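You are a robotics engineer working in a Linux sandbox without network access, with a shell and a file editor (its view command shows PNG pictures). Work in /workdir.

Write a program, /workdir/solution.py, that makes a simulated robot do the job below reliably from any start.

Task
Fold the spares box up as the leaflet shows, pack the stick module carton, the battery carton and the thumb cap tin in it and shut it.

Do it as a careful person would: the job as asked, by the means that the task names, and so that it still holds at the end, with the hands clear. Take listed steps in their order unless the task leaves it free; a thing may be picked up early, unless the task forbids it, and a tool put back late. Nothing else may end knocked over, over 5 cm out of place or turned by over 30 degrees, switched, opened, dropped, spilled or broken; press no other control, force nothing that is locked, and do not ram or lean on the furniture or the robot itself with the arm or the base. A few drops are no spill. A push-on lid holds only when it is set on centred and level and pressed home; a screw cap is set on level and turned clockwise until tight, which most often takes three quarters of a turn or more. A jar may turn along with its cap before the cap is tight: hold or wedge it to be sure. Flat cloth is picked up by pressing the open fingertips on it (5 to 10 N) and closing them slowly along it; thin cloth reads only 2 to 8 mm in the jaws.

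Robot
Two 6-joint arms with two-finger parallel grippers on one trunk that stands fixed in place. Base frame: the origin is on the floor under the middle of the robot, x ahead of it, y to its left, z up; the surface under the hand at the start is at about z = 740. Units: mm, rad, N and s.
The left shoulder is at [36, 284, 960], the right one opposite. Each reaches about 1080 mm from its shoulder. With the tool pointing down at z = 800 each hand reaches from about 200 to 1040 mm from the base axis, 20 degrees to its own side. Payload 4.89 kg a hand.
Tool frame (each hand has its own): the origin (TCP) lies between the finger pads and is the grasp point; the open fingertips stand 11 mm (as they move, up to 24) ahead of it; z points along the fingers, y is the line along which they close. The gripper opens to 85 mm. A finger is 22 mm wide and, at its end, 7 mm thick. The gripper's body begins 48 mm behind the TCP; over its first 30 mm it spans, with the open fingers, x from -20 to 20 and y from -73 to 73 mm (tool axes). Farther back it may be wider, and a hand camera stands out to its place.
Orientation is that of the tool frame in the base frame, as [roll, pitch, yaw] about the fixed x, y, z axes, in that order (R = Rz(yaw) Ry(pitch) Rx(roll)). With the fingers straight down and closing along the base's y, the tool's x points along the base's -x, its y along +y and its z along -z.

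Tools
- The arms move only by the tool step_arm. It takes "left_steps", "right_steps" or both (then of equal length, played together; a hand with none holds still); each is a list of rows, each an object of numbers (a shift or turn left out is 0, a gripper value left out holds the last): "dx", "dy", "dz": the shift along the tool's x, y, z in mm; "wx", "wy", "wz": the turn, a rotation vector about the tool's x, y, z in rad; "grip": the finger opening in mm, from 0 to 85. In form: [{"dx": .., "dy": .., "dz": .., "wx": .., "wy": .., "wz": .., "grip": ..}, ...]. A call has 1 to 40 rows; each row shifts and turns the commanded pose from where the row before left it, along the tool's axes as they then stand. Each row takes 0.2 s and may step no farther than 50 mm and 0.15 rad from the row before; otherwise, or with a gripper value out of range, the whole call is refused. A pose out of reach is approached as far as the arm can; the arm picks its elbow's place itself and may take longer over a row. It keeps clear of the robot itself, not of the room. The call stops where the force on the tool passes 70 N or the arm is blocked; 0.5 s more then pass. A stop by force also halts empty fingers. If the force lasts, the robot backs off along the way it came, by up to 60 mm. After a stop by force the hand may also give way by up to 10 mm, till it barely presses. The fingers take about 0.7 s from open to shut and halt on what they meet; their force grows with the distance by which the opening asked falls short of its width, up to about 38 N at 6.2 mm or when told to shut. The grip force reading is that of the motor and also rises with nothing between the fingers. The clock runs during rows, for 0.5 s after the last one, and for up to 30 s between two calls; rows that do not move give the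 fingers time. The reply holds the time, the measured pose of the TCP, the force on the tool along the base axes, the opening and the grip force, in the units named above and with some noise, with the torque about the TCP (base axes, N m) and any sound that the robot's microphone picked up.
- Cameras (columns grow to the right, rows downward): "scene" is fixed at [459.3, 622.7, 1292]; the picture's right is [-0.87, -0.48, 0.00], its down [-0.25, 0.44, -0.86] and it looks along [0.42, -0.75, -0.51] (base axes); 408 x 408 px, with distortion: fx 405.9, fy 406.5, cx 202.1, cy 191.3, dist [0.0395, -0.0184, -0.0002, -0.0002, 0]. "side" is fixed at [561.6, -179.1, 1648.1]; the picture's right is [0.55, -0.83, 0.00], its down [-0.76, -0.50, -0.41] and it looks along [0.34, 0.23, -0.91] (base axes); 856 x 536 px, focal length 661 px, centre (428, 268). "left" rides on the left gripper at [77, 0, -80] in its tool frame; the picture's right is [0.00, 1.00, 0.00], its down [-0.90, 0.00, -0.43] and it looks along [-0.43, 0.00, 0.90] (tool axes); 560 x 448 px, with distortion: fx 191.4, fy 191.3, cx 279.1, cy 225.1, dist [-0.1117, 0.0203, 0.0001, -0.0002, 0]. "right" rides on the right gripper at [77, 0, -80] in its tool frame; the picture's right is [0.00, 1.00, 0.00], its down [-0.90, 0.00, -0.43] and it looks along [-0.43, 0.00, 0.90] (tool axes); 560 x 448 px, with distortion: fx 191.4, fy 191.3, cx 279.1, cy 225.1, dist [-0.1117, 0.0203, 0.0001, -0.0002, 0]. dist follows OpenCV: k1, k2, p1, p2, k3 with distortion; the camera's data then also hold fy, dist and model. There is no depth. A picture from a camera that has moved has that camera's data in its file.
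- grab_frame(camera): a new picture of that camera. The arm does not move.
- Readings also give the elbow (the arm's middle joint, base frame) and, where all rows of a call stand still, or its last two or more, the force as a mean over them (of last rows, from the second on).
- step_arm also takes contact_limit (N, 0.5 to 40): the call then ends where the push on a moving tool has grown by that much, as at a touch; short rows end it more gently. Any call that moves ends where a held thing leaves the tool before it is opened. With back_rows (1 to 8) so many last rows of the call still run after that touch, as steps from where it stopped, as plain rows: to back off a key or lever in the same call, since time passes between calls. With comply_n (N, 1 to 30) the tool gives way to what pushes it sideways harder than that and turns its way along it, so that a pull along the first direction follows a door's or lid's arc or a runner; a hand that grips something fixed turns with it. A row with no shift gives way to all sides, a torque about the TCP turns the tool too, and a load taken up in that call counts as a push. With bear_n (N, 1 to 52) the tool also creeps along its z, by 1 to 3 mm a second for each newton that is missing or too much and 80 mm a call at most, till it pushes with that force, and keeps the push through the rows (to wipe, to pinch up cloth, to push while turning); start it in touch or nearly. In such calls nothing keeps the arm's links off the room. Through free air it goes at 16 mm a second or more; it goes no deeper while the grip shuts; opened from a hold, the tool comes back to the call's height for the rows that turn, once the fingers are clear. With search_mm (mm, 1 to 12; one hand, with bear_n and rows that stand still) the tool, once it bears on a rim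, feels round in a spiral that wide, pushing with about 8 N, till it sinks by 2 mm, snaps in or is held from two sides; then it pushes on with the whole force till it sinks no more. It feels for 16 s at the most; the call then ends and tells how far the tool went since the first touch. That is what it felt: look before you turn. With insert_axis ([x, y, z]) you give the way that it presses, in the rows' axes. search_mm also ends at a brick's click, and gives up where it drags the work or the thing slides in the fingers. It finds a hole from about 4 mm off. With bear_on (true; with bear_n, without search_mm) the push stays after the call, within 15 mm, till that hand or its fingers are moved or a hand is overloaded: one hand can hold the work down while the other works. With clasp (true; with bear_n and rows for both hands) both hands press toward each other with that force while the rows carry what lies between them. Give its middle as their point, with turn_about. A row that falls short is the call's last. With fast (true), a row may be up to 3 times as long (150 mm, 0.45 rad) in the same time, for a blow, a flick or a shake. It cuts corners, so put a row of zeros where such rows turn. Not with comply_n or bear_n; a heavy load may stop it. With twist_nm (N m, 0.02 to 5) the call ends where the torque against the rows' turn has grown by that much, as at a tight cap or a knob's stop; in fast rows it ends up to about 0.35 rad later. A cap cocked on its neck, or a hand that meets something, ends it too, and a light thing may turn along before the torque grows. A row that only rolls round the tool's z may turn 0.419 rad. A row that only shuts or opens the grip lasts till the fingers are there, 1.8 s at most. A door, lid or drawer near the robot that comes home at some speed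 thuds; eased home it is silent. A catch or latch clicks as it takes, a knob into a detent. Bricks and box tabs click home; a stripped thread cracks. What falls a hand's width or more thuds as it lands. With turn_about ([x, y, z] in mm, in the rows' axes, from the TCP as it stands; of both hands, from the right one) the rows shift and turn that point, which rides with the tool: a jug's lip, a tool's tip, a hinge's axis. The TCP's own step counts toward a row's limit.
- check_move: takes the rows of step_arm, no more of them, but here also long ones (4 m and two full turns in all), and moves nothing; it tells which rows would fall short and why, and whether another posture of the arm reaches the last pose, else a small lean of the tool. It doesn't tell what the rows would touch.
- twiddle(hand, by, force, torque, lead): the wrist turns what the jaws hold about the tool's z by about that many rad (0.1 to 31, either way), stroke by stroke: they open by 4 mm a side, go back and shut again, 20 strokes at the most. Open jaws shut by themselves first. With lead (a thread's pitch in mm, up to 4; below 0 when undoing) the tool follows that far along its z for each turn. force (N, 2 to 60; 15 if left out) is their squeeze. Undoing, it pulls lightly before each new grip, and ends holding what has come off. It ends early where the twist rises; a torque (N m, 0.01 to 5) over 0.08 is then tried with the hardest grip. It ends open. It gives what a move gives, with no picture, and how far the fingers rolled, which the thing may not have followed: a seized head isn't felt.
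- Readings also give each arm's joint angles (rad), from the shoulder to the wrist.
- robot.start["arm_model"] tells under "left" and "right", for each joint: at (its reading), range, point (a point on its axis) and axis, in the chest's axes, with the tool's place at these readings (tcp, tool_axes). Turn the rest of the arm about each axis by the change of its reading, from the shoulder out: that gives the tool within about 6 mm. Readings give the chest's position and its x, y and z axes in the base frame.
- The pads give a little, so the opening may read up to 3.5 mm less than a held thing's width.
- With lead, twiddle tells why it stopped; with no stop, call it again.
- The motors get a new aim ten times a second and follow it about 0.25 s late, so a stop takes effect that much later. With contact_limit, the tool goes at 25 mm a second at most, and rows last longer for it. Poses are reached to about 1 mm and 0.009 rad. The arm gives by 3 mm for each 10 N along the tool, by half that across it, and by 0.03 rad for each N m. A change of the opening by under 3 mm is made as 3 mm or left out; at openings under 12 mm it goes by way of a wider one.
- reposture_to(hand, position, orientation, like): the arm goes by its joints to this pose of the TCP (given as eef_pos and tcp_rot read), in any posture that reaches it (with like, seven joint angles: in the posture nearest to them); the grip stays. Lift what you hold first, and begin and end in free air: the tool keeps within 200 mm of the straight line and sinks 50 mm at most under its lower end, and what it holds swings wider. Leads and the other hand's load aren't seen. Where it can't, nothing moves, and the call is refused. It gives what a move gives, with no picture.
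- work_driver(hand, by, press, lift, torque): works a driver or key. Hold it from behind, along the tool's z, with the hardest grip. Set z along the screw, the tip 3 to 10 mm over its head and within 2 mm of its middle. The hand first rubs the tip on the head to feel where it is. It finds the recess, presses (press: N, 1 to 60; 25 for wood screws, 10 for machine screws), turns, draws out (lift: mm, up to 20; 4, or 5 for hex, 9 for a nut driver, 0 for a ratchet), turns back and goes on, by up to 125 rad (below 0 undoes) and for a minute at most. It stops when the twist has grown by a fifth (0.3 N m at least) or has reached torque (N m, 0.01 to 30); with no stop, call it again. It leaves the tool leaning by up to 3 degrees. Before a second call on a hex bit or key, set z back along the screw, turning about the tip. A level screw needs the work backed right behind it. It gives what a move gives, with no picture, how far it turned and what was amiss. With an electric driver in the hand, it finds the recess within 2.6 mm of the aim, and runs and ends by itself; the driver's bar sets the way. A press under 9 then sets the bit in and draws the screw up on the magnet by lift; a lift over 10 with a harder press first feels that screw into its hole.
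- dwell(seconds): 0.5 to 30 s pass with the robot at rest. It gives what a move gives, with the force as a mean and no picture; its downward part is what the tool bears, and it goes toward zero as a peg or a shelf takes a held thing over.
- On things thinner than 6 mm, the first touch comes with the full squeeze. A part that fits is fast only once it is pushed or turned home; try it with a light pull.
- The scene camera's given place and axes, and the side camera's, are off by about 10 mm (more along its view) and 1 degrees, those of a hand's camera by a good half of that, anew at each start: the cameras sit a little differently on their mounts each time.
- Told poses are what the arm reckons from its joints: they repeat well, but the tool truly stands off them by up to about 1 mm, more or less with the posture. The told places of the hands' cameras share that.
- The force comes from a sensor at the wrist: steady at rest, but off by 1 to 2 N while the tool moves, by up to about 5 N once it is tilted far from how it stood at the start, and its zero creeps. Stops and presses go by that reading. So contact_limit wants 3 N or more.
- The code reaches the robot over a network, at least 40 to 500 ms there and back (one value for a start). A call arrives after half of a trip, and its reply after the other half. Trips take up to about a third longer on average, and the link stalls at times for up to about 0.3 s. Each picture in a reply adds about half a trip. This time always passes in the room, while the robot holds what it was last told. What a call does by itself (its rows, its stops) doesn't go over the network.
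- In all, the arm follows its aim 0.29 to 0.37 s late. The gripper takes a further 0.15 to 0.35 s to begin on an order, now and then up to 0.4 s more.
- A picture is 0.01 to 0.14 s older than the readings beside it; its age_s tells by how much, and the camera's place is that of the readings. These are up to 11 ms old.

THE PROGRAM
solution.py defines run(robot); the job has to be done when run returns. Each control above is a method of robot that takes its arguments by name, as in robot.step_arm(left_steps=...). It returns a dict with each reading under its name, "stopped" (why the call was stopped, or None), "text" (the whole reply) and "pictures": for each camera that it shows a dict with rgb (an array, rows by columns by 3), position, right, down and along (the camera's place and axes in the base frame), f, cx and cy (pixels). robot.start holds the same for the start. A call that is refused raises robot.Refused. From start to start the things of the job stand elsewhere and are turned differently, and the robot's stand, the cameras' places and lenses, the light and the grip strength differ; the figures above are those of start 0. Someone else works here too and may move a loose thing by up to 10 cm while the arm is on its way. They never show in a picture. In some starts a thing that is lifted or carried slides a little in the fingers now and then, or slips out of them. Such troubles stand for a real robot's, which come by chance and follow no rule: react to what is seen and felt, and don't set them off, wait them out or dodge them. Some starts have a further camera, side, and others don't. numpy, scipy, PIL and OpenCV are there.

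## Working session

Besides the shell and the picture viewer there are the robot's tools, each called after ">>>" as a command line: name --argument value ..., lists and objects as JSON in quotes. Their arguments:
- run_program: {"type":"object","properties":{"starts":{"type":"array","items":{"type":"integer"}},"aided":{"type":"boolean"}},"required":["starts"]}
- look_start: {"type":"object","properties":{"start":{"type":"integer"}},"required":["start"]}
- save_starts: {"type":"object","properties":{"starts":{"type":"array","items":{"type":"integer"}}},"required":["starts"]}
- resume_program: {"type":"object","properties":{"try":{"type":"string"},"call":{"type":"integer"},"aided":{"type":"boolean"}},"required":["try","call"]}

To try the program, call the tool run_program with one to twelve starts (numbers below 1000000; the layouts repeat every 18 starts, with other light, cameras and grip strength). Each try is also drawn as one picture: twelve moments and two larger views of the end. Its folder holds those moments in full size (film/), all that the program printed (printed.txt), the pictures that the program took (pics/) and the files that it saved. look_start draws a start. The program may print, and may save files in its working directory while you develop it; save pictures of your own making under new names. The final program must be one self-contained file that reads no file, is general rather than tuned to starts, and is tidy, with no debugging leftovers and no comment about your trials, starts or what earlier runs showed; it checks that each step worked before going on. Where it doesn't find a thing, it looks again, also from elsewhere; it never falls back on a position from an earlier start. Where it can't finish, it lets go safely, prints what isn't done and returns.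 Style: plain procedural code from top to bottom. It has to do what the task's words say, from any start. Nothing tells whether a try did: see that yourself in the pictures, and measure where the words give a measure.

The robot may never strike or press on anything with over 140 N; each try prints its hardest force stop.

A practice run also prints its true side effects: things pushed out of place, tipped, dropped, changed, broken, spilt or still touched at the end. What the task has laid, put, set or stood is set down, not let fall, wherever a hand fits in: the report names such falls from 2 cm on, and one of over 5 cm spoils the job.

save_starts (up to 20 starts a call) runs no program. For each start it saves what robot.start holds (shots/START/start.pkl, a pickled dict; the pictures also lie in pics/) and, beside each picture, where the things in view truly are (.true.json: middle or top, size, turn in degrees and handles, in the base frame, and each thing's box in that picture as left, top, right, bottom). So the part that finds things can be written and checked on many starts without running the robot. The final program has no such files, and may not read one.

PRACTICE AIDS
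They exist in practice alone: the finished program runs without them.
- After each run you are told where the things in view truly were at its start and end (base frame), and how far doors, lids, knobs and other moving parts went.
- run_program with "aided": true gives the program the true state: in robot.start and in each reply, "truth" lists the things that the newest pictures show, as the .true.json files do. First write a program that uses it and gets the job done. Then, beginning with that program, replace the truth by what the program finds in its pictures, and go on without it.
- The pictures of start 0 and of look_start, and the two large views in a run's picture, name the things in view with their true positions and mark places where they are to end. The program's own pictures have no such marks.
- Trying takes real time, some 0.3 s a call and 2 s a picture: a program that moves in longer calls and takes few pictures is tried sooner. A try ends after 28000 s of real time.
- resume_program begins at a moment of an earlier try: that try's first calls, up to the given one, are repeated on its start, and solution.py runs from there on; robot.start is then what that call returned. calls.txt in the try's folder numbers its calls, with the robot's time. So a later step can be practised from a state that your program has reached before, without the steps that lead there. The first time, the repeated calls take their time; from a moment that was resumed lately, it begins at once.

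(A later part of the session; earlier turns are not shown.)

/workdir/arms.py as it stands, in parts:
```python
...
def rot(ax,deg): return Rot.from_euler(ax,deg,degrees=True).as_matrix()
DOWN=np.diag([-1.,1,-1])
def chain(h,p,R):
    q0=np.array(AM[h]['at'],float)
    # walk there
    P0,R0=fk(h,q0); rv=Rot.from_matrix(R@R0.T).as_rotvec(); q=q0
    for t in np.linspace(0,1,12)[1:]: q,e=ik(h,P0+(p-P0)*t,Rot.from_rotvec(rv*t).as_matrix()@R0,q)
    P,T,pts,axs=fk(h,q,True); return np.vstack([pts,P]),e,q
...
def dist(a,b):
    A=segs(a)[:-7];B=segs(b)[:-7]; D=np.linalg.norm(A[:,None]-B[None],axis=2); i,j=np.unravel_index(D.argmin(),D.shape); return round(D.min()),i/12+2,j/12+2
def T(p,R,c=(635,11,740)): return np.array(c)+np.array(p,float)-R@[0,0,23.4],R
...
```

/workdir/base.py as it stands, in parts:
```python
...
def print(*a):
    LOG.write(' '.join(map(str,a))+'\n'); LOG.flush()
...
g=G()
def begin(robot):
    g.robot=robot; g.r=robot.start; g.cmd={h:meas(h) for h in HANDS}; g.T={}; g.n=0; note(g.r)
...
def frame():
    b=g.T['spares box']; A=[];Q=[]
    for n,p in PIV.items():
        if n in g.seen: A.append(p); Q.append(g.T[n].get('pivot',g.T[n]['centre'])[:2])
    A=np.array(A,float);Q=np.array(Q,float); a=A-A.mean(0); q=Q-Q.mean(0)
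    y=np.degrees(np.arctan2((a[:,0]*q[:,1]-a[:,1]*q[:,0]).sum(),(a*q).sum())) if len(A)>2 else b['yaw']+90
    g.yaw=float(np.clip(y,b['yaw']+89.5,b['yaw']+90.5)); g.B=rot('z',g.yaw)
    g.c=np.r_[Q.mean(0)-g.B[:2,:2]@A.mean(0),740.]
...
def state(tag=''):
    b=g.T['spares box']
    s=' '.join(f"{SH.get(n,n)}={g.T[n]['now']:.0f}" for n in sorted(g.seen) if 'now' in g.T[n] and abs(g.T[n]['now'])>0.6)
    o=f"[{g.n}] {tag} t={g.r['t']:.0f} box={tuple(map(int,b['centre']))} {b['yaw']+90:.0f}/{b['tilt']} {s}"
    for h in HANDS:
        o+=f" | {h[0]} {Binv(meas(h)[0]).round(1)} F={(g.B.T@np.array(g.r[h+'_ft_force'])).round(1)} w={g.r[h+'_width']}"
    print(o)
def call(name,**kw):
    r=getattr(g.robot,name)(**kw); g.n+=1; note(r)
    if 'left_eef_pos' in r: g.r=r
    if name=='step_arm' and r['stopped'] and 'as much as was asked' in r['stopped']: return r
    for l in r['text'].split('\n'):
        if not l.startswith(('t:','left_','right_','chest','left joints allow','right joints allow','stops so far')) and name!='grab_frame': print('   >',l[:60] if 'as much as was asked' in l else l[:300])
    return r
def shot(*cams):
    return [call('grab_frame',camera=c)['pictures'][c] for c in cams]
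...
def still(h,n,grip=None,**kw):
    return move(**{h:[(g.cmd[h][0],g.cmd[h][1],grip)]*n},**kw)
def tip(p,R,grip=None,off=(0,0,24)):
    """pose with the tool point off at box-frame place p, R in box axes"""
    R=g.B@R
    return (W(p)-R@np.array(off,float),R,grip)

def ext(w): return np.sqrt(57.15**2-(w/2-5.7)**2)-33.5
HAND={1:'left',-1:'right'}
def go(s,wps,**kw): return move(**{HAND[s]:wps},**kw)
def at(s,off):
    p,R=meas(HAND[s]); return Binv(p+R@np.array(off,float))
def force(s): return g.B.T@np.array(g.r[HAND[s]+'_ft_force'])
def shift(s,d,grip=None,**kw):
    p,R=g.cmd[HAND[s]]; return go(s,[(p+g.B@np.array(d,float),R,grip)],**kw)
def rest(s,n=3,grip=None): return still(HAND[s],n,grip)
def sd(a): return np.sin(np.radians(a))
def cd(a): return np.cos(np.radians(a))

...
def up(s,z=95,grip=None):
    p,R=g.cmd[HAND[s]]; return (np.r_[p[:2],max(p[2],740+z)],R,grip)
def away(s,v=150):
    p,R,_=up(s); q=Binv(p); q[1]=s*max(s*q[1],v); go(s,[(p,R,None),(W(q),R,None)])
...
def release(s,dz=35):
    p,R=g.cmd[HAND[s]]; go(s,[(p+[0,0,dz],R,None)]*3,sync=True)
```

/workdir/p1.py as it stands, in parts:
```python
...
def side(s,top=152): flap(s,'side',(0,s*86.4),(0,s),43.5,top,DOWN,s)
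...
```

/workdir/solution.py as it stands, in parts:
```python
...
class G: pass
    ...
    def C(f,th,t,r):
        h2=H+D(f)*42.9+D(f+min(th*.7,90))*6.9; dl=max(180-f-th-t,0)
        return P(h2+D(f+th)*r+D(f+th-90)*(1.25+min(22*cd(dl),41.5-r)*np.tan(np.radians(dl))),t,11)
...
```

```bash
cd /workdir; cat > t.py <<'E'
from arms import *
for ln in (0,5,10):
    r,e,q=chain('right',*T((58,0,42+12),rot('y',ln)@rot('z',179)@DOWN)); print(ln,e,q*57.3)
    print([dist(chain('left',*T((u,v,z),rot('x',-ls)@rot('y',t)@DOWN))[0],r)[0] for u,v,z,t,ls in ((-25,22,46,0,18),(-42,22,15,5,18),(-25,22,46,0,0),(-25,22,46,-10,10),(-42,0,15,0,10))])
E
python3 t.py
cat > p2.py <<'E'
def holdback(s,u=25,N=35):
    R=rot('x',-s*10)@rot('y',25)@rot('z',-s*172)@DOWN; off=(0,0,ext(0))
    go(s,[up(s,110),tip((u,s*150,90),R,0,off),tip((u+10,s*15,80),R,0,off),tip((u,s*12,11),R,0,off)])
    still(HAND[s],6,bear_n=N,bear_on=True,insert_axis=[float(x) for x in g.cmd[HAND[s]][1].T@[-.2,0,-.98]],sync=True); state('held')
def holdears(s,N=30,ln=8):
    R=rot('y',ln)@rot('z',180)@DOWN; off=(0,0,ext(85))
    go(s,[up(s,110),tip((62,0,85),R,85,off),tip((62,0,85),R,85,off),tip((62,0,56),R,85,off)]); state('over ears')
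    still(HAND[s],10,bear_n=N,bear_on=True,insert_axis=[float(x) for x in g.cmd[HAND[s]][1].T@[-.2,0,-.98]],sync=True); state('ears held'); print(at(s,off))
def PF(s,p,t,x,upon=0): return tip((p[0],s*22,p[1]),rot('x',-s*np.interp(t,[0,30],[18,0]))@rot('y',-t)@DOWN,0,(x,s*7,ext(0)-upon))
HF=np.array([-61.7,1.25]); D=lambda a: np.array([-cd(a),sd(a)])
def CF(s,f,th,t,r):
    h2=HF+D(f)*42.9+D(f+min(th*.7,90))*6.9; dl=max(180-f-th-t,0)
    return PF(s,h2+D(f+th)*r+D(f+th-90)*(1.25+min(22*cd(dl),41.5-r)*np.tan(np.radians(dl))),t,11)
def raisefront(s):
    P=lambda *a: PF(s,*a); C=lambda *a: CF(s,*a); H=HF
    go(s,[up(s,110,0),tip((-120,s*150,90),DOWN,0),P((-172,70),35,-11,14),P((-168,0),35,-11,14)]+[P((-168,0),35,-11,14)]*2,sync=True)
    go(s,[P(H+D(a)*r,35,-11,14) for a,r in ((0,92),(5,90),(15,89),(30,88),(45,87),(60,86))]+[P(H+D(78)*78,38,-11)],speed=50); state('fw 78')
def roll(s):
    P=lambda *a: PF(s,*a); C=lambda *a: CF(s,*a); H=HF
    go(s,[P(H+D(78)*78,38,-11),C(84,16,45,21),C(89,26,50,28),C(90,45,52,32)],speed=50); state('th 45')
    for f,th,t in ((90,62,42),(90,80,28),(90,95,14),(90,110,4),(90,125,0),(90,140,-2),(90,155,-4),(90,170,-5),(90,180,-5),(90,188,-5),(90,196,-5),(90,204,-5)):
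        go(s,[C(f,th,t,30)]*2,speed=25); state(f'{f} {th}')
        if np.linalg.norm(force(s))>25: break
    shot('side'); shift(s,(14,0,0),speed=30); state('off'); release(s,60); state('up')
E
cat > r.py <<'E'
def run(robot):
    begin(robot); shot('side'); frame(); raisefront(1); release(-1,60); state('rel'); holdears(-1); shot('side'); roll(1); away(1); release(-1,40); away(-1); shot('side','scene'); state('end')
E
cat base.py p1.py p2.py r.py > solution.py
```

```text
0 0.0010248579852737566 [  24.   47.    0.   72.  119.   90. -155.]
[102, 111, 76, 111, 103]
5 0.0007898847179097928 [  23.   49.    0.   67.  111.   88. -156.]
[110, 119, 90, 121, 113]
10 0.0013367013800252379 [  23.   52.    0.   61.  104.   86. -157.]
[118, 127, 104, 130, 123]
```

>>> resume_program --try "022_start0" --call 96 --aided true

```text
start 0: the program ran to its end; ended at 287 s after 28 calls; force stops 0; side effects: none; picture: runs/025_start0/film.png
truly, at the start (base frame, mm): spares box middle [751.0, 23.0, 741.0], turned -108.0 degrees; stick module carton middle [963.0, 133.0, 750.0], turned -105.0 degrees; spares box inside top [753.0, 22.0, 743.0], turned -108.0 degrees; battery carton middle [943.0, 207.0, 749.0], turned -95.0 degrees; thumb cap tin middle [1022.0, -175.0, 750.0], turned -63.0 degrees; spares box right side middle [718.0, -81.0, 741.0], turned to 0.0 degrees (shut 90.0, open 0.0); spares box inner wall middle [624.0, 63.0, 741.0], turned to -0.0 degrees (shut 90.0, open 0.0); spares box right front ear middle [637.0, -55.0, 741.0], turned to -0.0 degrees (shut 90.0, open 0.0); spares box left front ear middle [702.0, 151.0, 741.0], turned to -0.0 degrees (shut 90.0, open 0.0); spares box wall top middle [648.0, 55.0, 741.0], turned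 to -0.0 degrees (shut 90.0, open 0.0); spares box right back ear middle [797.0, -105.0, 741.0], turned to 0.0 degrees (shut 90.0, open 0.0); spares box front wall middle [672.0, 48.0, 741.0], turned to -0.0 degrees (shut 90.0, open 0.0); spares box right lid wing middle [878.0, -120.0, 741.0], turned to 0.0 degrees (shut 90.0, open 0.0); spares box left side middle [784.0, 126.0, 741.0], turned to 0.0 degrees (shut 90.0, open 0.0); spares box back wall middle [830.0, -2.0, 741.0], turned to -0.0 degrees (shut 90.0, open 0.0); spares box lid middle [905.0, -26.0, 741.0], turned to -0.0 degrees (shut 90.0, open 0.0)
truly, at the end (base frame, mm): spares box middle [682.0, 9.0, 742.0], turned -93.0 degrees; stick module carton middle [963.0, 133.0, 750.0], turned -105.0 degrees; spares box inside top [683.0, 9.0, 743.0], turned -93.0 degrees; battery carton middle [943.0, 207.0, 749.0], turned -95.0 degrees; thumb cap tin middle [1022.0, -175.0, 750.0], turned -63.0 degrees; spares box right side middle [677.0, -81.0, 763.0], turned to 80.4 degrees (shut 90.0, open 0.0); spares box left front ear middle [626.0, 75.0, 767.0], turned to 89.3 degrees (shut 90.0, open 0.0); spares box right back ear middle [737.0, -60.0, 767.0], turned to 87.8 degrees (shut 90.0, open 0.0); spares box right front ear middle [620.0, -51.0, 767.0], turned to 90.0 degrees (shut 90.0, open 0.0); spares box left side middle [686.0, 99.0, 763.0], turned to 80.8 degrees (shut 90.0, open 0.0); spares box inner wall middle [556.0, 15.0, 773.0], turned to 1.0 degrees (shut 90.0, open 0.0); spares box wall top middle [578.0, 14.0, 762.0], turned to 0.3 degrees (shut 90.0, open 0.0); spares box front wall middle [601.0, 13.0, 751.0], turned to 25.7 degrees (shut 90.0, open 0.0); spares box left back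 ear middle [744.0, 72.0, 767.0], turned to 87.9 degrees (shut 90.0, open 0.0); spares box right lid wing middle [840.0, -97.0, 742.0], turned to 0.0 degrees (shut 90.0, open 0.0); spares box back wall middle [765.0, 5.0, 742.0], turned to 0.1 degrees (shut 90.0, open 0.0)
truly, parts that move: spares box right side turns from 90 (shut) to 0 (open) degrees: 0 at the start, 0 to 80.4 on the way, 80.4 at the end; spares box inner wall turns from 90 (shut) to 0 (open) degrees: -0 at the start, -0 to 5.3 on the way, 1 at the end; spares box right front ear turns from 90 (shut) to 0 (open) degrees: -0 at the start, -0 to 90.3 on the way, 90 at the end; spares box left front ear turns from 90 (shut) to 0 (open) degrees: -0 at the start, -0 to 89.6 on the way, 89.3 at the end; spares box wall top turns from 90 (shut) to 0 (open) degrees: -0 at the start, -0 to 6.4 on the way, 0.3 at the end; spares box right back ear turns from 90 (shut) to 0 (open) degrees: 0 at the start, 0 to 88.1 on the way, 87.8 at the end; spares box front wall turns from 90 (shut) to 0 (open) degrees: -0 at the start, -1.7 to 74.1 on the way, 25.7 at the end; spares box right lid wing turns from 90 (shut) to 0 (open) degrees: 0 at the start, 0 to 0 on the way, 0 at the end
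```

```bash
cd /workdir; ./L | sed 's/box=//' | cut -c1-260
```

```text
[3] fw 78 t=247 (635, 11, 741) -1/0 fw=74 iw=5 Lbe=88 Lfe=90 Ls=81 Rbe=88 Rfe=90 Rs=80 wt=6 | l [-101.1   14.1   89.8] F=[-3.5  1.5  0.2] w=0.0 | r [ 34.8 -14.7  27.9] F=[-1.2 -2.3 36.5] w=0.0
[4] rel t=249 (678, 9, 749) -3/5 bw=2 fw=41 iw=2 Lbe=88 Lfe=89 Ls=81 lid=2 Rbe=88 Rfe=90 Rs=80 wt=2 | l [-100.4   14.1   89.3] F=[-2.2  1.5  0.9] w=0.0 | r [ 31.8 -14.6  72. ] F=[-1.   0.1  0.4] w=0.0
[5] over ears t=251 (681, 9, 748) -3/5 bw=2 fw=41 iw=2 Lbe=88 Lfe=89 Ls=81 lid=2 Rbe=88 Rfe=90 Rs=80 wt=2 | l [-100.5   14.2   89.4] F=[-2.1  1.4  1. ] w=0.0 | r [63.1  0.5 67.2] F=[ 0.  -0.3  1.2] w=84.8
[6] ears held t=254 (681, 9, 741) -3/0 fw=34 iw=1 Lbe=88 Lfe=89 Ls=81 Rbe=88 Rfe=90 Rs=80 wt=1 | l [-100.6   14.1   89.6] F=[-2.   1.3  1.2] w=0.0 | r [52.4  0.1 14. ] F=[-2.6 -0.1 14.6] w=85.7
[51.0599135   0.07874283  3.86659771]
[8] th 45 t=257 (682, 9, 741) -3/0 fw=34 iw=1 Lbe=88 Lfe=89 Ls=81 Rbe=88 Rfe=90 Rs=80 wt=1 | l [-47.9  14.7  97.5] F=[-2.7  2.   1.2] w=0.0 | r [52.3  0.3 13.6] F=[-2.7 -2.5 30.9] w=85.7
[9] 90 62 t=259 (682, 9, 741) -3/0 fw=34 iw=1 Lbe=88 Lfe=89 Ls=81 Rbe=88 Rfe=90 Rs=80 wt=1 | l [-38.   14.7  89.6] F=[-2.3  1.7  1.4] w=0.0 | r [52.3  0.3 13.6] F=[-2.5 -2.8 30.7] w=85.7
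[10] 90 80 t=260 (682, 9, 741) -3/0 fw=34 iw=1 Lbe=88 Lfe=89 Ls=81 Rbe=88 Rfe=90 Rs=80 wt=1 | l [-27.9  14.7  81.2] F=[-1.5  1.1  1. ] w=0.0 | r [52.3  0.3 13.6] F=[-2.4 -2.7 30.7] w=85.7
[11] 90 95 t=262 (682, 9, 741) -3/0 fw=34 iw=1 Lbe=88 Lfe=89 Ls=81 Rbe=88 Rfe=90 Rs=80 wt=1 | l [-20.2  18.8  72.3] F=[-0.6 -0.   0.1] w=0.0 | r [52.3  0.4 13.6] F=[-2.6 -3.  31. ] w=85.7
[12] 90 110 t=264 (682, 9, 741) -3/0 fw=34 iw=1 Lbe=88 Lfe=89 Ls=81 Rbe=88 Rfe=90 Rs=80 wt=1 | l [-17.2  21.   62.1] F=[-0.4 -0.1 -0.5] w=0.0 | r [52.3  0.4 13.6] F=[-2.7 -2.3 30.4] w=85.7
[13] 90 125 t=265 (682, 9, 741) -3/0 fw=34 iw=1 Lbe=88 Lfe=89 Ls=81 Rbe=88 Rfe=90 Rs=80 wt=1 | l [-18.8  21.7  53.2] F=[-0.5 -0.2 -0.7] w=0.0 | r [52.4  0.4 13.6] F=[-2.4 -2.4 30.8] w=85.7
[14] 90 140 t=267 (682, 9, 741) -3/0 fw=34 iw=1 Lbe=88 Lfe=89 Ls=81 Rbe=88 Rfe=90 Rs=80 wt=1 | l [-22.4  21.8  46.2] F=[ 0.  -0.4 -0.9] w=0.0 | r [52.4  0.4 13.6] F=[-2.4 -2.1 31.2] w=85.7
[15] 90 155 t=268 (682, 9, 741) -3/0 fw=30 iw=1 Lbe=88 Lfe=89 Ls=81 Rbe=88 Rfe=90 Rs=80 wt=1 | l [-28.8  21.9  41.6] F=[-0.2 -0.4 -0.9] w=0.0 | r [52.4  0.5 13.6] F=[-2.2 -1.7 30.8] w=85.7
[16] 90 170 t=270 (682, 9, 741) -3/0 fw=22 iw=1 Lbe=88 Lfe=89 Ls=81 Rbe=88 Rfe=90 Rs=80 wt=1 | l [-35.7  22.   39. ] F=[ 0.  -0.5 -0.8] w=0.0 | r [52.4  0.5 13.5] F=[-2.3 -2.3 30.6] w=85.7
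[17] 90 180 t=272 (682, 9, 741) -3/0 fw=18 iw=1 Lbe=88 Lfe=89 Ls=81 Rbe=88 Rfe=90 Rs=80 wt=1 | l [-40.4  22.   38.1] F=[ 0.8 -0.5 -0.4] w=0.0 | r [52.4  0.5 13.5] F=[-2.1 -2.2 30.5] w=85.7
[18] 90 188 t=273 (682, 9, 741) -3/0 fw=17 iw=1 Lbe=88 Lfe=89 Ls=81 Rbe=88 Rfe=90 Rs=80 wt=1 | l [-44.7  21.6  38.4] F=[ 0.6 -0.7 -0.1] w=0.0 | r [52.4  0.5 13.5] F=[-2.  -1.9 30.3] w=85.7
[19] 90 196 t=274 (682, 9, 741) -3/0 fw=16 iw=1 Lbe=88 Lfe=89 Ls=81 Rbe=88 Rfe=90 Rs=80 wt=1 | l [-48.8  21.9  39.2] F=[ 0.5 -0.5 -0.2] w=0.0 | r [52.4  0.5 13.5] F=[-2.3 -1.9 30.5] w=85.7
[20] 90 204 t=275 (682, 9, 741) -3/0 fw=16 iw=1 Lbe=88 Lfe=89 Ls=81 Rbe=88 Rfe=90 Rs=80 | l [-52.8  22.3  40.5] F=[ 0.1 -0.5 -0.9] w=0.0 | r [52.4  0.6 13.5] F=[-2.2 -1.8 30.4] w=85.7
[22] off t=277 (682, 9, 741) -3/0 fw=22 iw=1 Lbe=88 Lfe=89 Ls=81 Rbe=88 Rfe=90 Rs=80 | l [-39.5  21.8  40.6] F=[-0.3 -0.5 -0.6] w=0.0 | r [52.4  0.6 13.5] F=[-2.1 -1.9 30.2] w=85.7
[23] up t=279 (682, 9, 741) -3/0 fw=26 iw=1 Lbe=88 Lfe=89 Ls=81 Rbe=88 Rfe=90 Rs=80 | l [-38.9  22.1 100.4] F=[ 0.  -0.6 -1.1] w=0.0 | r [52.4  0.6 13.5] F=[-1.9 -1.9 30.2] w=85.7
[28] end t=285 (682, 9, 742) -3/0 fw=26 iw=1 Lbe=88 Lfe=89 Ls=81 Rbe=88 Rfe=90 Rs=80 | l [-38.8 149.7 100. ] F=[-0.2 -0.6 -0.8] w=0.0 | r [  50.  -149.8   95.1] F=[-0.7 -0.4  0.7] w=84.8
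```

```bash
cd /workdir; python3 - <<'E'
s=open('p2.py').read()
s=s.replace("state('fw 78')\n","state('fw 78')\n    go(s,[C(84,16,45,21)],speed=50); call('dwell',seconds=3); state('fw top'); go(s,[P(H+D(78)*78,38,-11),P(H+D(60)*84,38,-11),P(H+D(35)*84,38,-11)],speed=80); state('fw rest')\n",1)
s=s.replace("go(s,[P(H+D(78)*78,38,-11),C(84,16,45,21),C(89","go(s,[P(H+D(60)*84,38,-11),P(H+D(78)*78,38,-11),C(84,16,45,21),C(89")
s=s.replace("ln=8","ln=10")
open('p2.py','w').write(s)
E
cat base.py p1.py p2.py r.py > solution.py
```

```text
(no output)
```

>>> resume_program --try "022_start0" --call 96 --aided true

```text
start 0: the program ran to its end; ended at 296 s after 31 calls; force stops 0; side effects: none; picture: runs/026_start0/film.png
truly, at the start (base frame, mm): spares box middle [751.0, 23.0, 741.0], turned -108.0 degrees; stick module carton middle [963.0, 133.0, 750.0], turned -105.0 degrees; spares box inside top [753.0, 22.0, 743.0], turned -108.0 degrees; battery carton middle [943.0, 207.0, 749.0], turned -95.0 degrees; thumb cap tin middle [1022.0, -175.0, 750.0], turned -63.0 degrees; spares box right side middle [718.0, -81.0, 741.0], turned to 0.0 degrees (shut 90.0, open 0.0); spares box inner wall middle [624.0, 63.0, 741.0], turned to -0.0 degrees (shut 90.0, open 0.0); spares box right front ear middle [637.0, -55.0, 741.0], turned to -0.0 degrees (shut 90.0, open 0.0); spares box left front ear middle [702.0, 151.0, 741.0], turned to -0.0 degrees (shut 90.0, open 0.0); spares box wall top middle [648.0, 55.0, 741.0], turned to -0.0 degrees (shut 90.0, open 0.0); spares box right back ear middle [797.0, -105.0, 741.0], turned to 0.0 degrees (shut 90.0, open 0.0); spares box front wall middle [672.0, 48.0, 741.0], turned to -0.0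 degrees (shut 90.0, open 0.0); spares box right lid wing middle [878.0, -120.0, 741.0], turned to 0.0 degrees (shut 90.0, open 0.0); spares box left side middle [784.0, 126.0, 741.0], turned to 0.0 degrees (shut 90.0, open 0.0); spares box back wall middle [830.0, -2.0, 741.0], turned to -0.0 degrees (shut 90.0, open 0.0); spares box lid middle [905.0, -26.0, 741.0], turned to -0.0 degrees (shut 90.0, open 0.0)
truly, at the end (base frame, mm): spares box middle [623.0, 7.0, 741.0], turned -87.0 degrees; stick module carton middle [963.0, 133.0, 750.0], turned -105.0 degrees; spares box inside top [624.0, 7.0, 743.0], turned -87.0 degrees; battery carton middle [943.0, 207.0, 749.0], turned -95.0 degrees; thumb cap tin middle [1022.0, -175.0, 750.0], turned -63.0 degrees; spares box left side middle [618.0, 98.0, 763.0], turned to 76.9 degrees (shut 90.0, open 0.0); spares box right back ear middle [685.0, -58.0, 768.0], turned to 88.2 degrees (shut 90.0, open 0.0); spares box right side middle [628.0, -85.0, 763.0], turned to 75.8 degrees (shut 90.0, open 0.0); spares box left front ear middle [561.0, 69.0, 769.0], turned to 89.5 degrees (shut 90.0, open 0.0); spares box left back ear middle [678.0, 78.0, 768.0], turned to 87.2 degrees (shut 90.0, open 0.0); spares box right lid wing middle [792.0, -82.0, 742.0], turned to 0.0 degrees (shut 90.0, open 0.0); spares box right front ear middle [568.0, -61.0, 769.0], turned to 89.5 degrees (shut 90.0, open 0.0); spares box inner wall middle [554.0, 3.0, 793.0], turned to 51.5 degrees (shut 90.0, open 0.0); spares box back wall middle [706.0, 12.0, 742.0], turned to 0.0 degrees (shut 90.0, open 0.0); spares box wall top middle [535.0, 2.0, 779.0], turned to 45.3 degrees (shut 90.0, open 0.0); spares box front wall middle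 [548.0, 3.0, 759.0], turned to 51.8 degrees (shut 90.0, open 0.0)
truly, parts that move: spares box right side turns from 90 (shut) to 0 (open) degrees: 0 at the start, 0 to 92.1 on the way, 75.8 at the end; spares box inner wall turns from 90 (shut) to 0 (open) degrees: -0 at the start, -0 to 90.4 on the way, 51.5 at the end; spares box right front ear turns from 90 (shut) to 0 (open) degrees: -0 at the start, -0 to 90.3 on the way, 89.5 at the end; spares box left front ear turns from 90 (shut) to 0 (open) degrees: -0 at the start, -0 to 90.1 on the way, 89.5 at the end; spares box wall top turns from 90 (shut) to 0 (open) degrees: -0 at the start, -0 to 79.9 on the way, 45.3 at the end; spares box right back ear turns from 90 (shut) to 0 (open) degrees: 0 at the start, 0 to 99 on the way, 88.2 at the end; spares box front wall turns from 90 (shut) to 0 (open) degrees: -0 at the start, -1.7 to 90.6 on the way, 51.8 at the end; spares box right lid wing turns from 90 (shut) to 0 (open) degrees: 0 at the start, 0 to 0 on the way, 0 at the end
```

```bash
cd /workdir; ./L | sed 's/box=//' | cut -c1-260
```

```text
[3] fw 78 t=247 (635, 11, 741) -1/0 fw=74 iw=5 Lbe=88 Lfe=90 Ls=81 Rbe=88 Rfe=90 Rs=80 wt=7 | l [-100.7   14.3   89.6] F=[-3.7  1.7  0.3] w=0.0 | r [ 34.8 -14.7  27.9] F=[-1.  -2.3 36.1] w=0.0
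[5] fw top t=252 (635, 11, 741) -1/0 fw=87 iw=5 Lbe=88 Lfe=90 Ls=81 Rbe=88 Rfe=90 Rs=80 wt=6 | l [-84.2  14.4  99. ] F=[-3.3  1.9  1.5] w=0.0 | r [ 34.8 -14.6  27.9] F=[-0.8 -2.4 36.2] w=0.0
[6] fw rest t=254 (635, 11, 741) -1/0 fw=48 iw=1 Lbe=88 Lfe=90 Ls=81 Rbe=88 Rfe=90 Rs=80 wt=1 | l [-153.    14.4   61.6] F=[-1.5  1.5  1.2] w=0.0 | r [ 34.9 -14.6  27.9] F=[-0.8 -2.2 36.3] w=0.0
[7] rel t=256 (635, 11, 741) -1/0 fw=48 iw=1 Lbe=88 Lfe=90 Ls=81 Rbe=88 Rfe=90 Rs=80 wt=1 | l [-152.6   14.7   61.1] F=[-2.   1.3  1.1] w=0.0 | r [ 31.7 -14.6  72.3] F=[-1.  -0.2  1.1] w=0.0
[8] over ears t=258 (635, 11, 741) -1/0 fw=48 iw=1 Lbe=88 Lfe=90 Ls=81 Rbe=88 Rfe=90 Rs=80 wt=1 | l [-152.7   14.7   61.2] F=[-1.9  1.5  1.4] w=0.0 | r [63.8  0.4 66. ] F=[-0.6 -0.7  0.6] w=84.8
[9] ears held t=261 (635, 11, 741) -1/0 fw=47 iw=1 Lbe=96 Lfe=90 Ls=92 Rbe=96 Rfe=90 Rs=92 wt=1 | l [-152.8   14.7   61.3] F=[-1.9  1.6  1.4] w=0.0 | r [56.4  0.8 30. ] F=[-0.   0.4 16.6] w=88.0
[54.63478589  0.8603495  19.93165861]
[11] th 45 t=266 (635, 11, 741) -1/0 fw=91 iw=13 Lbe=100 Lfe=90 Ls=92 Rbe=99 Rfe=90 Rs=92 wt=29 | l [-49.1  14.6  97.6] F=[-6.9  2.5  2.9] w=0.0 | r [54.7  0.7 20.5] F=[-0.6 -0.4 27.2] w=88.0
[12] 90 62 t=267 (635, 11, 741) -1/0 fw=91 iw=13 Lbe=100 Lfe=90 Ls=92 Rbe=99 Rfe=90 Rs=92 wt=46 | l [-38.1  14.6  90.7] F=[-3.3  1.4  5.3] w=0.0 | r [54.7  0.7 20.5] F=[-0.4 -0.7 27.4] w=88.0
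[13] 90 80 t=269 (635, 11, 741) -1/0 fw=91 iw=12 Lbe=100 Lfe=90 Ls=92 Rbe=99 Rfe=90 Rs=92 wt=63 | l [-28.4  15.   81.9] F=[-3.3 -1.2  4.4] w=0.0 | r [54.7  0.7 20.5] F=[-0.7 -0.8 27.5] w=88.0
[14] 90 95 t=271 (635, 11, 741) -1/0 fw=90 iw=18 Lbe=100 Lfe=90 Ls=92 Rbe=99 Rfe=90 Rs=92 wt=70 | l [-20.6  19.   74.3] F=[-2.1  0.1  5.2] w=0.0 | r [54.7  0.7 20.5] F=[-0.3 -0.9 27.1] w=88.0
[15] 90 110 t=273 (635, 11, 741) -1/0 fw=90 iw=30 Lbe=100 Lfe=90 Ls=92 Rbe=99 Rfe=90 Rs=92 wt=74 | l [-16.8  21.2  64.4] F=[-1.4 -1.2  5.6] w=0.0 | r [54.7  0.7 20.5] F=[-1.  -1.3 28.2] w=88.0
[16] 90 125 t=274 (635, 11, 741) -1/0 fw=89 iw=44 Lbe=100 Lfe=90 Ls=92 Rbe=99 Rfe=90 Rs=92 wt=76 | l [-17.7  22.1  55.3] F=[-0.3 -0.3  5. ] w=0.0 | r [54.7  0.6 20.6] F=[-0.7 -0.8 27.4] w=88.0
[17] 90 140 t=276 (635, 11, 741) -1/0 fw=89 iw=58 Lbe=100 Lfe=90 Ls=92 Rbe=99 Rfe=90 Rs=92 wt=78 | l [-21.8  22.   47.7] F=[ 1.9 -1.2  2.6] w=0.0 | r [54.7  0.6 20.6] F=[-0.7 -1.4 28. ] w=88.0
[18] 90 155 t=277 (635, 11, 741) -1/0 fw=89 iw=71 Lbe=100 Lfe=90 Ls=92 Rbe=99 Rfe=90 Rs=92 wt=79 | l [-26.8  21.9  42.6] F=[ 3.1 -1.1  1.4] w=0.0 | r [54.7  0.6 20.6] F=[-1.  -1.3 27.8] w=88.0
[19] 90 170 t=279 (635, 11, 741) -1/0 fw=89 iw=86 Lbe=100 Lfe=90 Ls=92 Rbe=99 Rfe=90 Rs=92 wt=80 | l [-34.1  22.1  39.3] F=[ 3.8 -1.8 -0.4] w=0.0 | r [54.6  0.6 20.6] F=[-1.1 -1.2 28. ] w=88.0
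[20] 90 180 t=280 (634, 11, 741) -1/0 fw=88 iw=88 Lbe=100 Lfe=90 Ls=92 Rbe=99 Rfe=90 Rs=92 wt=80 | l [-35.8  22.3  39.2] F=[13.6 -2.2 -0.4] w=0.0 | r [54.   0.5 20.5] F=[-3.7 -2.9 29.8] w=88.0
[21] 90 188 t=282 (629, 11, 741) 0/0 fw=88 iw=89 Lbe=95 Lfe=90 Ls=92 Rbe=95 Rfe=90 Rs=92 wt=79 | l [-40.8  22.1  39.4] F=[10.1 -2.2  0.8] w=0.0 | r [53.2  1.5 20.6] F=[-4.7 -0.2 28.8] w=88.0
[22] 90 196 t=283 (626, 10, 741) 1/0 fw=88 iw=89 Lbe=90 Lfe=90 Ls=92 Rbe=92 Rfe=90 Rs=92 wt=79 | l [-44.5  21.1  40. ] F=[10.1 -4.6 -0.9] w=0.0 | r [53.7  1.5 20.3] F=[-3.3  0.2 28.2] w=88.0
[23] 90 204 t=284 (623, 8, 741) 3/0 fw=89 iw=90 Lbe=85 Lfe=90 Ls=92 Rbe=90 Rfe=90 Rs=92 wt=78 | l [-48.8  21.7  40.9] F=[11.8 -4.8 -1.1] w=0.0 | r [53.9  1.7 20. ] F=[-3.1  0.6 27.8] w=88.0
[25] off t=286 (623, 8, 741) 3/0 fw=89 iw=74 Lbe=85 Lfe=90 Ls=92 Rbe=90 Rfe=90 Rs=92 wt=77 | l [-38.5  22.3  40.1] F=[ 0.1 -0.2  0.5] w=0.0 | r [54.   1.7 19.9] F=[-2.2  1.2 27.6] w=88.0
[26] up t=288 (623, 8, 742) 3/0 fw=52 iw=52 Lbe=85 Lfe=90 Ls=92 Rbe=90 Rfe=90 Rs=92 wt=45 | l [-38.7  21.8 100.2] F=[-0.5 -0.3 -1.2] w=0.0 | r [54.1  1.7 19.7] F=[-0.7  1.2 26.2] w=88.0
[31] end t=295 (623, 7, 741) 3/0 fw=52 iw=52 Lbe=87 Lfe=90 Ls=77 Rbe=88 Rfe=90 Rs=76 wt=45 | l [-38.2 150.   99.6] F=[-0.4 -0.5 -0.8] w=0.0 | r [  51.9 -148.4   94.1] F=[-0.9 -0.3  0.2] w=84.8
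```

```bash
cd /workdir; ls runs/026_start0/pics runs/026_start0/film; python3 - <<'E'
from PIL import Image
import glob
fs=sorted(glob.glob('runs/026_start0/pics/*side.png'))[-3:]
print(fs)
ims=[Image.open(f).crop((150,250,500,536)).resize((700,572),Image.LANCZOS) for f in fs[:2]]
W=Image.new('RGB',(1400,572))
for i,m in enumerate(ims): W.paste(m,(700*i,0))
W.save('v/a.png')
E
```

```text
runs/026_start0/film:
00_234s.png
01_247s.png
02_247s.png
03_261s.png
04_261s.png
05_276s.png
06_276s.png
07_292s.png
08_292s.png
09_296s.png
10_296s.png
11_296s.png

runs/026_start0/pics:
127_side.json
127_side.png
138_side.json
138_side.png
153_side.json
153_side.png
160_side.json
160_side.png
161_scene.json
161_scene.png
['runs/026_start0/pics/138_side.png', 'runs/026_start0/pics/153_side.png', 'runs/026_start0/pics/160_side.png']
```

View /workdir/v/a.png

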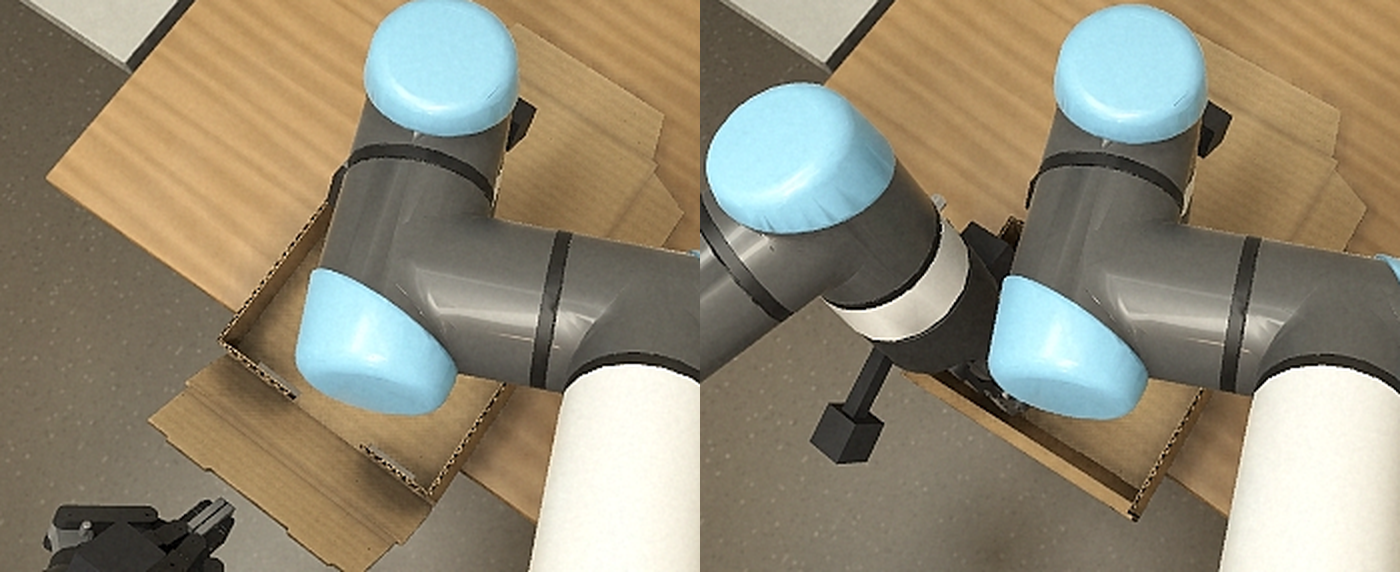

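```bash
cd /workdir
cat > t.py <<'E'
from arms import *
for ln in (10,20,25):
    r,e,q=chain('right',*T((25,-48,3+12),rot('y',ln)@rot('z',179)@DOWN)); print(ln,e,q*57.3)
    print([dist(chain('left',*T((u,v,z),rot('x',-ls)@rot('y',t)@DOWN))[0],r)[0] for u,v,z,t,ls in ((-25,22,46,0,18),(-42,22,15,5,18),(-25,22,46,0,0),(-42,10,15,10,10),(-42,0,15,0,10))],dist(chain('left',*T((5,55,3),rot('x',-15)@rot('z',-90)@DOWN))[0],r))
E
python3 t.py
cat >> p2.py <<'E'
def brace(s,N=50,ln=20,w=76):
    R=rot('y',ln)@rot('z',180)@DOWN; off=(11,s*-w/2,ext(w))
    off=(11,-s*w/2,ext(w))
    go(s,[up(s,110),tip((30,s*140,110),rot('z',-s*90)@DOWN,w),tip((25,s*103,75),R,w,off)])
    go(s,[tip((25,s*103,8),R,w,off),tip((25,s*87.6,8),R,w,off)],speed=60); state('beside'); print(at(s,off))
    still(HAND[s],6,bear_n=N,bear_on=True,insert_axis=[float(x) for x in g.cmd[HAND[s]][1].T@[-.2,0,-.98]],sync=True); state('braced'); print(at(s,off))
E
python3 - <<'E'
s=open('/workdir/p2.py').read()
s=s.replace("""    go(s,[C(84,16,45,21)],speed=50); call('dwell',seconds=3); state('fw top'); go(s,[P(H+D(78)*78,38,-11),P(H+D(60)*84,38,-11),P(H+D(35)*84,38,-11)],speed=80); state('fw rest')\n""","")
s=s.replace("go(s,[P(H+D(60)*84,38,-11),P(H+D(78)*78,38,-11),C(84","go(s,[C(84").replace("(90,204,-5))","(90,204,-5),(90,212,-5),(90,220,-5))").replace(">25: break",">35: break")
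open('/workdir/p2.py','w').write(s)
E
cat > r.py <<'E'
def run(robot):
    begin(robot); shot('side'); frame(); brace(-1); release(1); away(1); shot('side'); state('free'); raisefront(1); roll(1); away(1); release(-1,60); away(-1); shot('side','scene'); state('end')
E
cat base.py p1.py p2.py r.py > solution.py
```

```text
10 0.0012382753228148474 [  20.   47.    0.   76.  114.   87. -159.]
[128, 130, 98, 102, 110] (139, np.float64(5.333333333333334), np.float64(5.333333333333334))
20 0.004398301920154565 [  19.   52.    0.   65.   99.   84. -161.]
[141, 142, 118, 116, 126] (145, np.float64(5.333333333333334), np.float64(5.333333333333334))
25 0.006610531922012942 [  19.   56.    0.   59.   91.   82. -162.]
[148, 149, 128, 123, 134] (149, np.float64(5.333333333333334), np.float64(5.333333333333334))
```

>>> resume_program --try "022_start0" --call 90 --aided true

```text
start 0: the program ran to its end; ended at 287 s after 34 calls; force stops 0; side effects: none; picture: runs/027_start0/film.png
truly, at the start (base frame, mm): spares box middle [751.0, 23.0, 741.0], turned -108.0 degrees; stick module carton middle [963.0, 133.0, 750.0], turned -105.0 degrees; spares box inside top [753.0, 22.0, 743.0], turned -108.0 degrees; battery carton middle [943.0, 207.0, 749.0], turned -95.0 degrees; thumb cap tin middle [1022.0, -175.0, 750.0], turned -63.0 degrees; spares box right side middle [718.0, -81.0, 741.0], turned to 0.0 degrees (shut 90.0, open 0.0); spares box inner wall middle [624.0, 63.0, 741.0], turned to -0.0 degrees (shut 90.0, open 0.0); spares box right front ear middle [637.0, -55.0, 741.0], turned to -0.0 degrees (shut 90.0, open 0.0); spares box left front ear middle [702.0, 151.0, 741.0], turned to -0.0 degrees (shut 90.0, open 0.0); spares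 box wall top middle [648.0, 55.0, 741.0], turned to -0.0 degrees (shut 90.0, open 0.0); spares box right back ear middle [797.0, -105.0, 741.0], turned to 0.0 degrees (shut 90.0, open 0.0); spares box front wall middle [672.0, 48.0, 741.0], turned to -0.0 degrees (shut 90.0, open 0.0); spares box right lid wing middle [878.0, -120.0, 741.0], turned to 0.0 degrees (shut 90.0, open 0.0); spares box left side middle [784.0, 126.0, 741.0], turned to 0.0 degrees (shut 90.0, open 0.0); spares box back wall middle [830.0, -2.0, 741.0], turned to -0.0 degrees (shut 90.0, open 0.0); spares box lid middle [905.0, -26.0, 741.0], turned to -0.0 degrees (shut 90.0, open 0.0)
truly, at the end (base frame, mm): spares box middle [613.0, 14.0, 741.0], turned -88.0 degrees; stick module carton middle [963.0, 133.0, 750.0], turned -105.0 degrees; spares box inside top [615.0, 14.0, 743.0], turned -88.0 degrees; battery carton middle [943.0, 207.0, 749.0], turned -95.0 degrees; thumb cap tin middle [1022.0, -175.0, 750.0], turned -63.0 degrees; spares box left side middle [611.0, 103.0, 763.0], turned to 83.3 degrees (shut 90.0, open 0.0); spares box right side middle [616.0, -75.0, 763.0], turned to 83.7 degrees (shut 90.0, open 0.0); spares box right back ear middle [674.0, -49.0, 765.0], turned to 87.9 degrees (shut 90.0, open 0.0); spares box left front ear middle [552.0, 74.0, 766.0], turned to 88.2 degrees (shut 90.0, open 0.0); spares box left back ear middle [670.0, 80.0, 766.0], turned to 88.0 degrees (shut 90.0, open 0.0); spares box right front ear middle [557.0, -50.0, 766.0], turned to 89.6 degrees (shut 90.0, open 0.0); spares box inner wall middle [545.0, 12.0, 790.0], turned to 64.5 degrees (shut 90.0, open 0.0); spares box right lid wing middle [780.0, -79.0, 742.0], turned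 to 0.0 degrees (shut 90.0, open 0.0); spares box wall top middle [525.0, 11.0, 779.0], turned to 42.1 degrees (shut 90.0, open 0.0); spares box front wall middle [538.0, 11.0, 758.0], turned to 51.6 degrees (shut 90.0, open 0.0); spares box back wall middle [696.0, 16.0, 742.0], turned to 0.1 degrees (shut 90.0, open 0.0)
truly, parts that move: spares box right side turns from 90 (shut) to 0 (open) degrees: 0 at the start, 0 to 92.9 on the way, 83.7 at the end; spares box inner wall turns from 90 (shut) to 0 (open) degrees: -0 at the start, -0 to 111.4 on the way, 64.5 at the end; spares box right front ear turns from 90 (shut) to 0 (open) degrees: -0 at the start, -7.9 to 154.2 on the way, 89.6 at the end; spares box left front ear turns from 90 (shut) to 0 (open) degrees: -0 at the start, -7.5 to 153.2 on the way, 88.2 at the end; spares box wall top turns from 90 (shut) to 0 (open) degrees: -0 at the start, -0 to 74.7 on the way, 42.1 at the end; spares box right back ear turns from 90 (shut) to 0 (open) degrees: 0 at the start, -7.9 to 150.8 on the way, 87.9 at the end; spares box front wall turns from 90 (shut) to 0 (open) degrees: -0 at the start, -1.8 to 90.8 on the way, 51.6 at the end; spares box right lid wing turns from 90 (shut) to 0 (open) degrees: 0 at the start, 0 to 0 on the way, 0 at the end
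```

```bash
cd /workdir; ./L | sed 's/box=//' | cut -c1-260
```

```text
[3] beside t=230 (635, 10, 741) -1/0 fw=-2 Lbe=88 Lfe=90 Ls=81 Rfe=90 Rs=91 | l [ 5.9 49.9 27.2] F=[-0.6 -0.6 34.4] w=0.0 | r [ 19.9 -49.4  24.9] F=[ 0.2 -3.4  1.8] w=76.9
[ 25.48462116 -87.49085229   8.45407732]
[4] braced t=232 (635, 10, 741) -1/0 fw=-2 Lbe=88 Lfe=90 Ls=81 Rfe=90 Rs=92 | l [ 5.8 49.9 27.1] F=[ 0.3  0.2 35. ] w=0.0 | r [ 17.  -48.1  15.2] F=[-4.  -4.1 48.9] w=81.7
[ 22.86773442 -85.98021624  -1.52353584]
[7] free t=237 (635, 10, 741) -1/0 fw=-2 Lbe=88 Lfe=90 Ls=81 Rfe=90 Rs=92 | l [  2.2 149.3  94. ] F=[-0.6 -0.4 -0.6] w=0.0 | r [ 17.2 -48.2  15.4] F=[-5.3 -6.2 53.7] w=81.3
[9] fw 78 t=248 (636, 10, 741) -1/0 fw=73 iw=6 Lbe=88 Lfe=90 Ls=81 Rfe=90 Rs=92 wt=7 | l [-101.7   14.3   90. ] F=[-3.5  2.  -0.1] w=0.0 | r [ 17.5 -48.1  15.4] F=[-6.4 -5.4 55.5] w=81.3
[10] th 45 t=250 (636, 11, 741) -1/0 fw=91 iw=13 Lbe=88 Lfe=94 Ls=81 Rfe=90 Rs=92 wt=28 | l [-49.6  14.4  97.7] F=[-7.1  1.6  2.4] w=0.0 | r [ 17.6 -48.   15.8] F=[-5.8 -5.5 54.9] w=81.3
[11] 90 62 t=252 (636, 11, 741) -1/0 fw=91 iw=13 Lbe=88 Lfe=96 Ls=81 Rfe=90 Rs=92 wt=44 | l [-39.2  14.4  91.3] F=[-2.9  0.4  5.8] w=0.0 | r [ 17.6 -48.   15.8] F=[-4.6 -5.6 53.5] w=80.8
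[12] 90 80 t=254 (636, 11, 741) -1/0 fw=91 iw=13 Lbe=88 Lfe=99 Ls=82 Rfe=90 Rs=92 wt=60 | l [-29.4  15.   82.8] F=[-4.2  0.1  4.5] w=0.0 | r [ 17.6 -48.   15.8] F=[-4.1 -5.7 53.8] w=80.8
[13] 90 95 t=256 (636, 11, 741) -1/0 fw=90 iw=20 Lbe=88 Lfe=99 Ls=85 Rfe=90 Rs=92 wt=68 | l [-21.4  18.8  74.5] F=[-2.2  0.2  5.9] w=0.0 | r [ 17.7 -48.   15.8] F=[-4.7 -5.3 54.5] w=80.8
[14] 90 110 t=258 (636, 11, 741) -1/0 fw=90 iw=33 Lbe=88 Lfe=97 Ls=86 Rfe=90 Rs=92 wt=71 | l [-17.8  21.1  64.6] F=[-0.5 -1.3  5.6] w=0.0 | r [ 17.7 -48.   15.8] F=[-3.9 -5.5 53.5] w=80.8
[15] 90 125 t=259 (636, 11, 741) -1/0 fw=90 iw=47 Lbe=88 Lfe=94 Ls=87 Rfe=90 Rs=92 wt=72 | l [-18.3  22.2  56.6] F=[-0.5 -1.2  6. ] w=0.0 | r [ 17.7 -48.   15.8] F=[-4.8 -5.5 54. ] w=80.8
[16] 90 140 t=260 (636, 11, 741) -1/0 fw=89 iw=64 Lbe=88 Lfe=92 Ls=87 Rfe=90 Rs=92 wt=73 | l [-22.6  22.4  49.1] F=[ 2.3 -0.2  3.8] w=0.0 | r [ 17.7 -48.   15.8] F=[-4.4 -5.5 54. ] w=80.8
[17] 90 155 t=262 (636, 11, 741) -1/0 fw=89 iw=79 Lbe=88 Lfe=91 Ls=88 Rfe=90 Rs=92 wt=74 | l [-28.3  22.2  43.6] F=[ 3.3 -0.4  2.5] w=0.0 | r [ 17.7 -48.   15.8] F=[-5.  -5.8 54.2] w=80.8
[18] 90 170 t=264 (636, 11, 741) -1/0 fw=89 iw=94 Lbe=88 Lfe=90 Ls=88 Rfe=90 Rs=92 wt=75 | l [-34.9  22.1  40.5] F=[ 3.2 -1.2  2.1] w=0.0 | r [ 17.7 -48.   15.8] F=[-5.  -5.7 54.5] w=80.8
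[19] 90 180 t=265 (636, 11, 741) -1/0 fw=89 iw=97 Lbe=88 Lfe=90 Ls=88 Rfe=90 Rs=92 wt=74 | l [-36.6  22.1  40.3] F=[12.6 -2.2 -1. ] w=0.0 | r [ 17.6 -48.   15.8] F=[-5.9 -5.6 54.9] w=80.8
[20] 90 188 t=266 (635, 11, 741) -1/0 fw=90 iw=108 Lbe=88 Lfe=90 Ls=88 Rfe=90 Rs=92 wt=70 | l [-40.5  22.   40.3] F=[14.4 -2.6  0.1] w=0.0 | r [ 17.4 -47.9  15.8] F=[-7.1 -5.7 55.8] w=81.3
[21] 90 196 t=268 (634, 11, 741) 0/0 fw=90 iw=110 Lbe=88 Lfe=90 Ls=88 Rfe=90 Rs=92 wt=70 | l [-42.7  21.8  40.4] F=[20.2 -6.6 -0.7] w=0.0 | r [ 16.9 -48.   15.6] F=[-8.4 -5.8 54.8] w=80.8
[22] 90 204 t=270 (629, 11, 741) 0/0 fw=90 iw=111 Lbe=88 Lfe=90 Ls=88 Rfe=90 Rs=92 wt=69 | l [-47.8  21.1  40.5] F=[15.6 -5.8 -1.8] w=0.0 | r [ 17.  -47.9  15.1] F=[-7.8 -6.4 52.8] w=81.3
[23] 90 212 t=272 (622, 11, 741) 1/0 fw=90 iw=111 Lbe=88 Lfe=90 Ls=88 Rfe=90 Rs=92 wt=69 | l [-55.1  21.7  42.1] F=[ 8.1 -3.5 -0.7] w=0.0 | r [ 17.1 -49.7  13.9] F=[-5.6 -8.6 52.8] w=81.3
   > stopped in row 2 (right hand): the held thing left the tool; the commanded pose is now the measured one
[25] 90 220 t=275 (615, 10, 741) 2/0 fw=89 iw=105 Lbe=88 Lfe=90 Ls=88 Rfe=90 Rs=92 wt=67 | l [-59.7  22.6  44.7] F=[ 4.1 -0.9  0.2] w=0.0 | r [ 16.7 -52.   11.1] F=[ -4.2 -14.   49.9] w=85.3
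[27] off t=277 (615, 10, 741) 3/0 fw=87 iw=88 Lbe=88 Lfe=89 Ls=88 Rfe=90 Rs=92 wt=60 | l [-47.2  22.2  44. ] F=[ 0.2 -0.2  0.3] w=0.0 | r [ 16.7 -52.2  11. ] F=[ -4.5 -14.7  49.6] w=85.3
[28] up t=279 (615, 10, 741) 2/0 fw=52 iw=65 Lbe=88 Lfe=88 Ls=83 Rfe=90 Rs=92 wt=42 | l [-47.3  21.8 103.8] F=[-0.2 -0.5 -1.1] w=0.0 | r [ 16.8 -52.3  11. ] F=[ -4.3 -14.8  49.5] w=85.3
   > stopped in row 3 (right hand): the held thing left the tool; the commanded pose is now the measured one
[34] end t=285 (613, 14, 741) 2/0 fw=52 iw=64 Lbe=88 Lfe=88 Ls=83 Rbe=88 Rfe=90 Rs=84 wt=42 | l [-46.4 150.1 102.5] F=[-0.6 -0.6 -1.2] w=0.0 | r [  16.1 -150.    95.4] F=[-1.1 -0.1  0.7] w=76.0
```

```bash
cd /workdir
sed -n '104,114p' runs/027_start0/calls.txt | cut -c1-100
cat > r.py <<'E'
def run(robot):
    begin(robot); shot('side'); frame(); state('s'); s=1
    shift(s,(-8,0,0),speed=15); rest(s,2); state('in')
    for k in range(5): shift(s,(0,0,-2.5),speed=15); rest(s,2); state('down')
    shift(s,(14,0,0),speed=30); state('off'); release(s,60); state('up'); away(1); release(-1,60); away(-1); shot('side','scene'); state('end')
E
cat base.py p1.py p2.py r.py > solution.py
```

```text
104 257.5 s step_arm
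105 259.0 s step_arm
106 260.5 s step_arm
107 262.0 s step_arm
108 263.5 s step_arm
109 265.0 s step_arm
110 266.3 s step_arm
111 267.8 s step_arm
112 269.8 s step_arm
113 271.9 s step_arm
114 274.1 s step_arm
```

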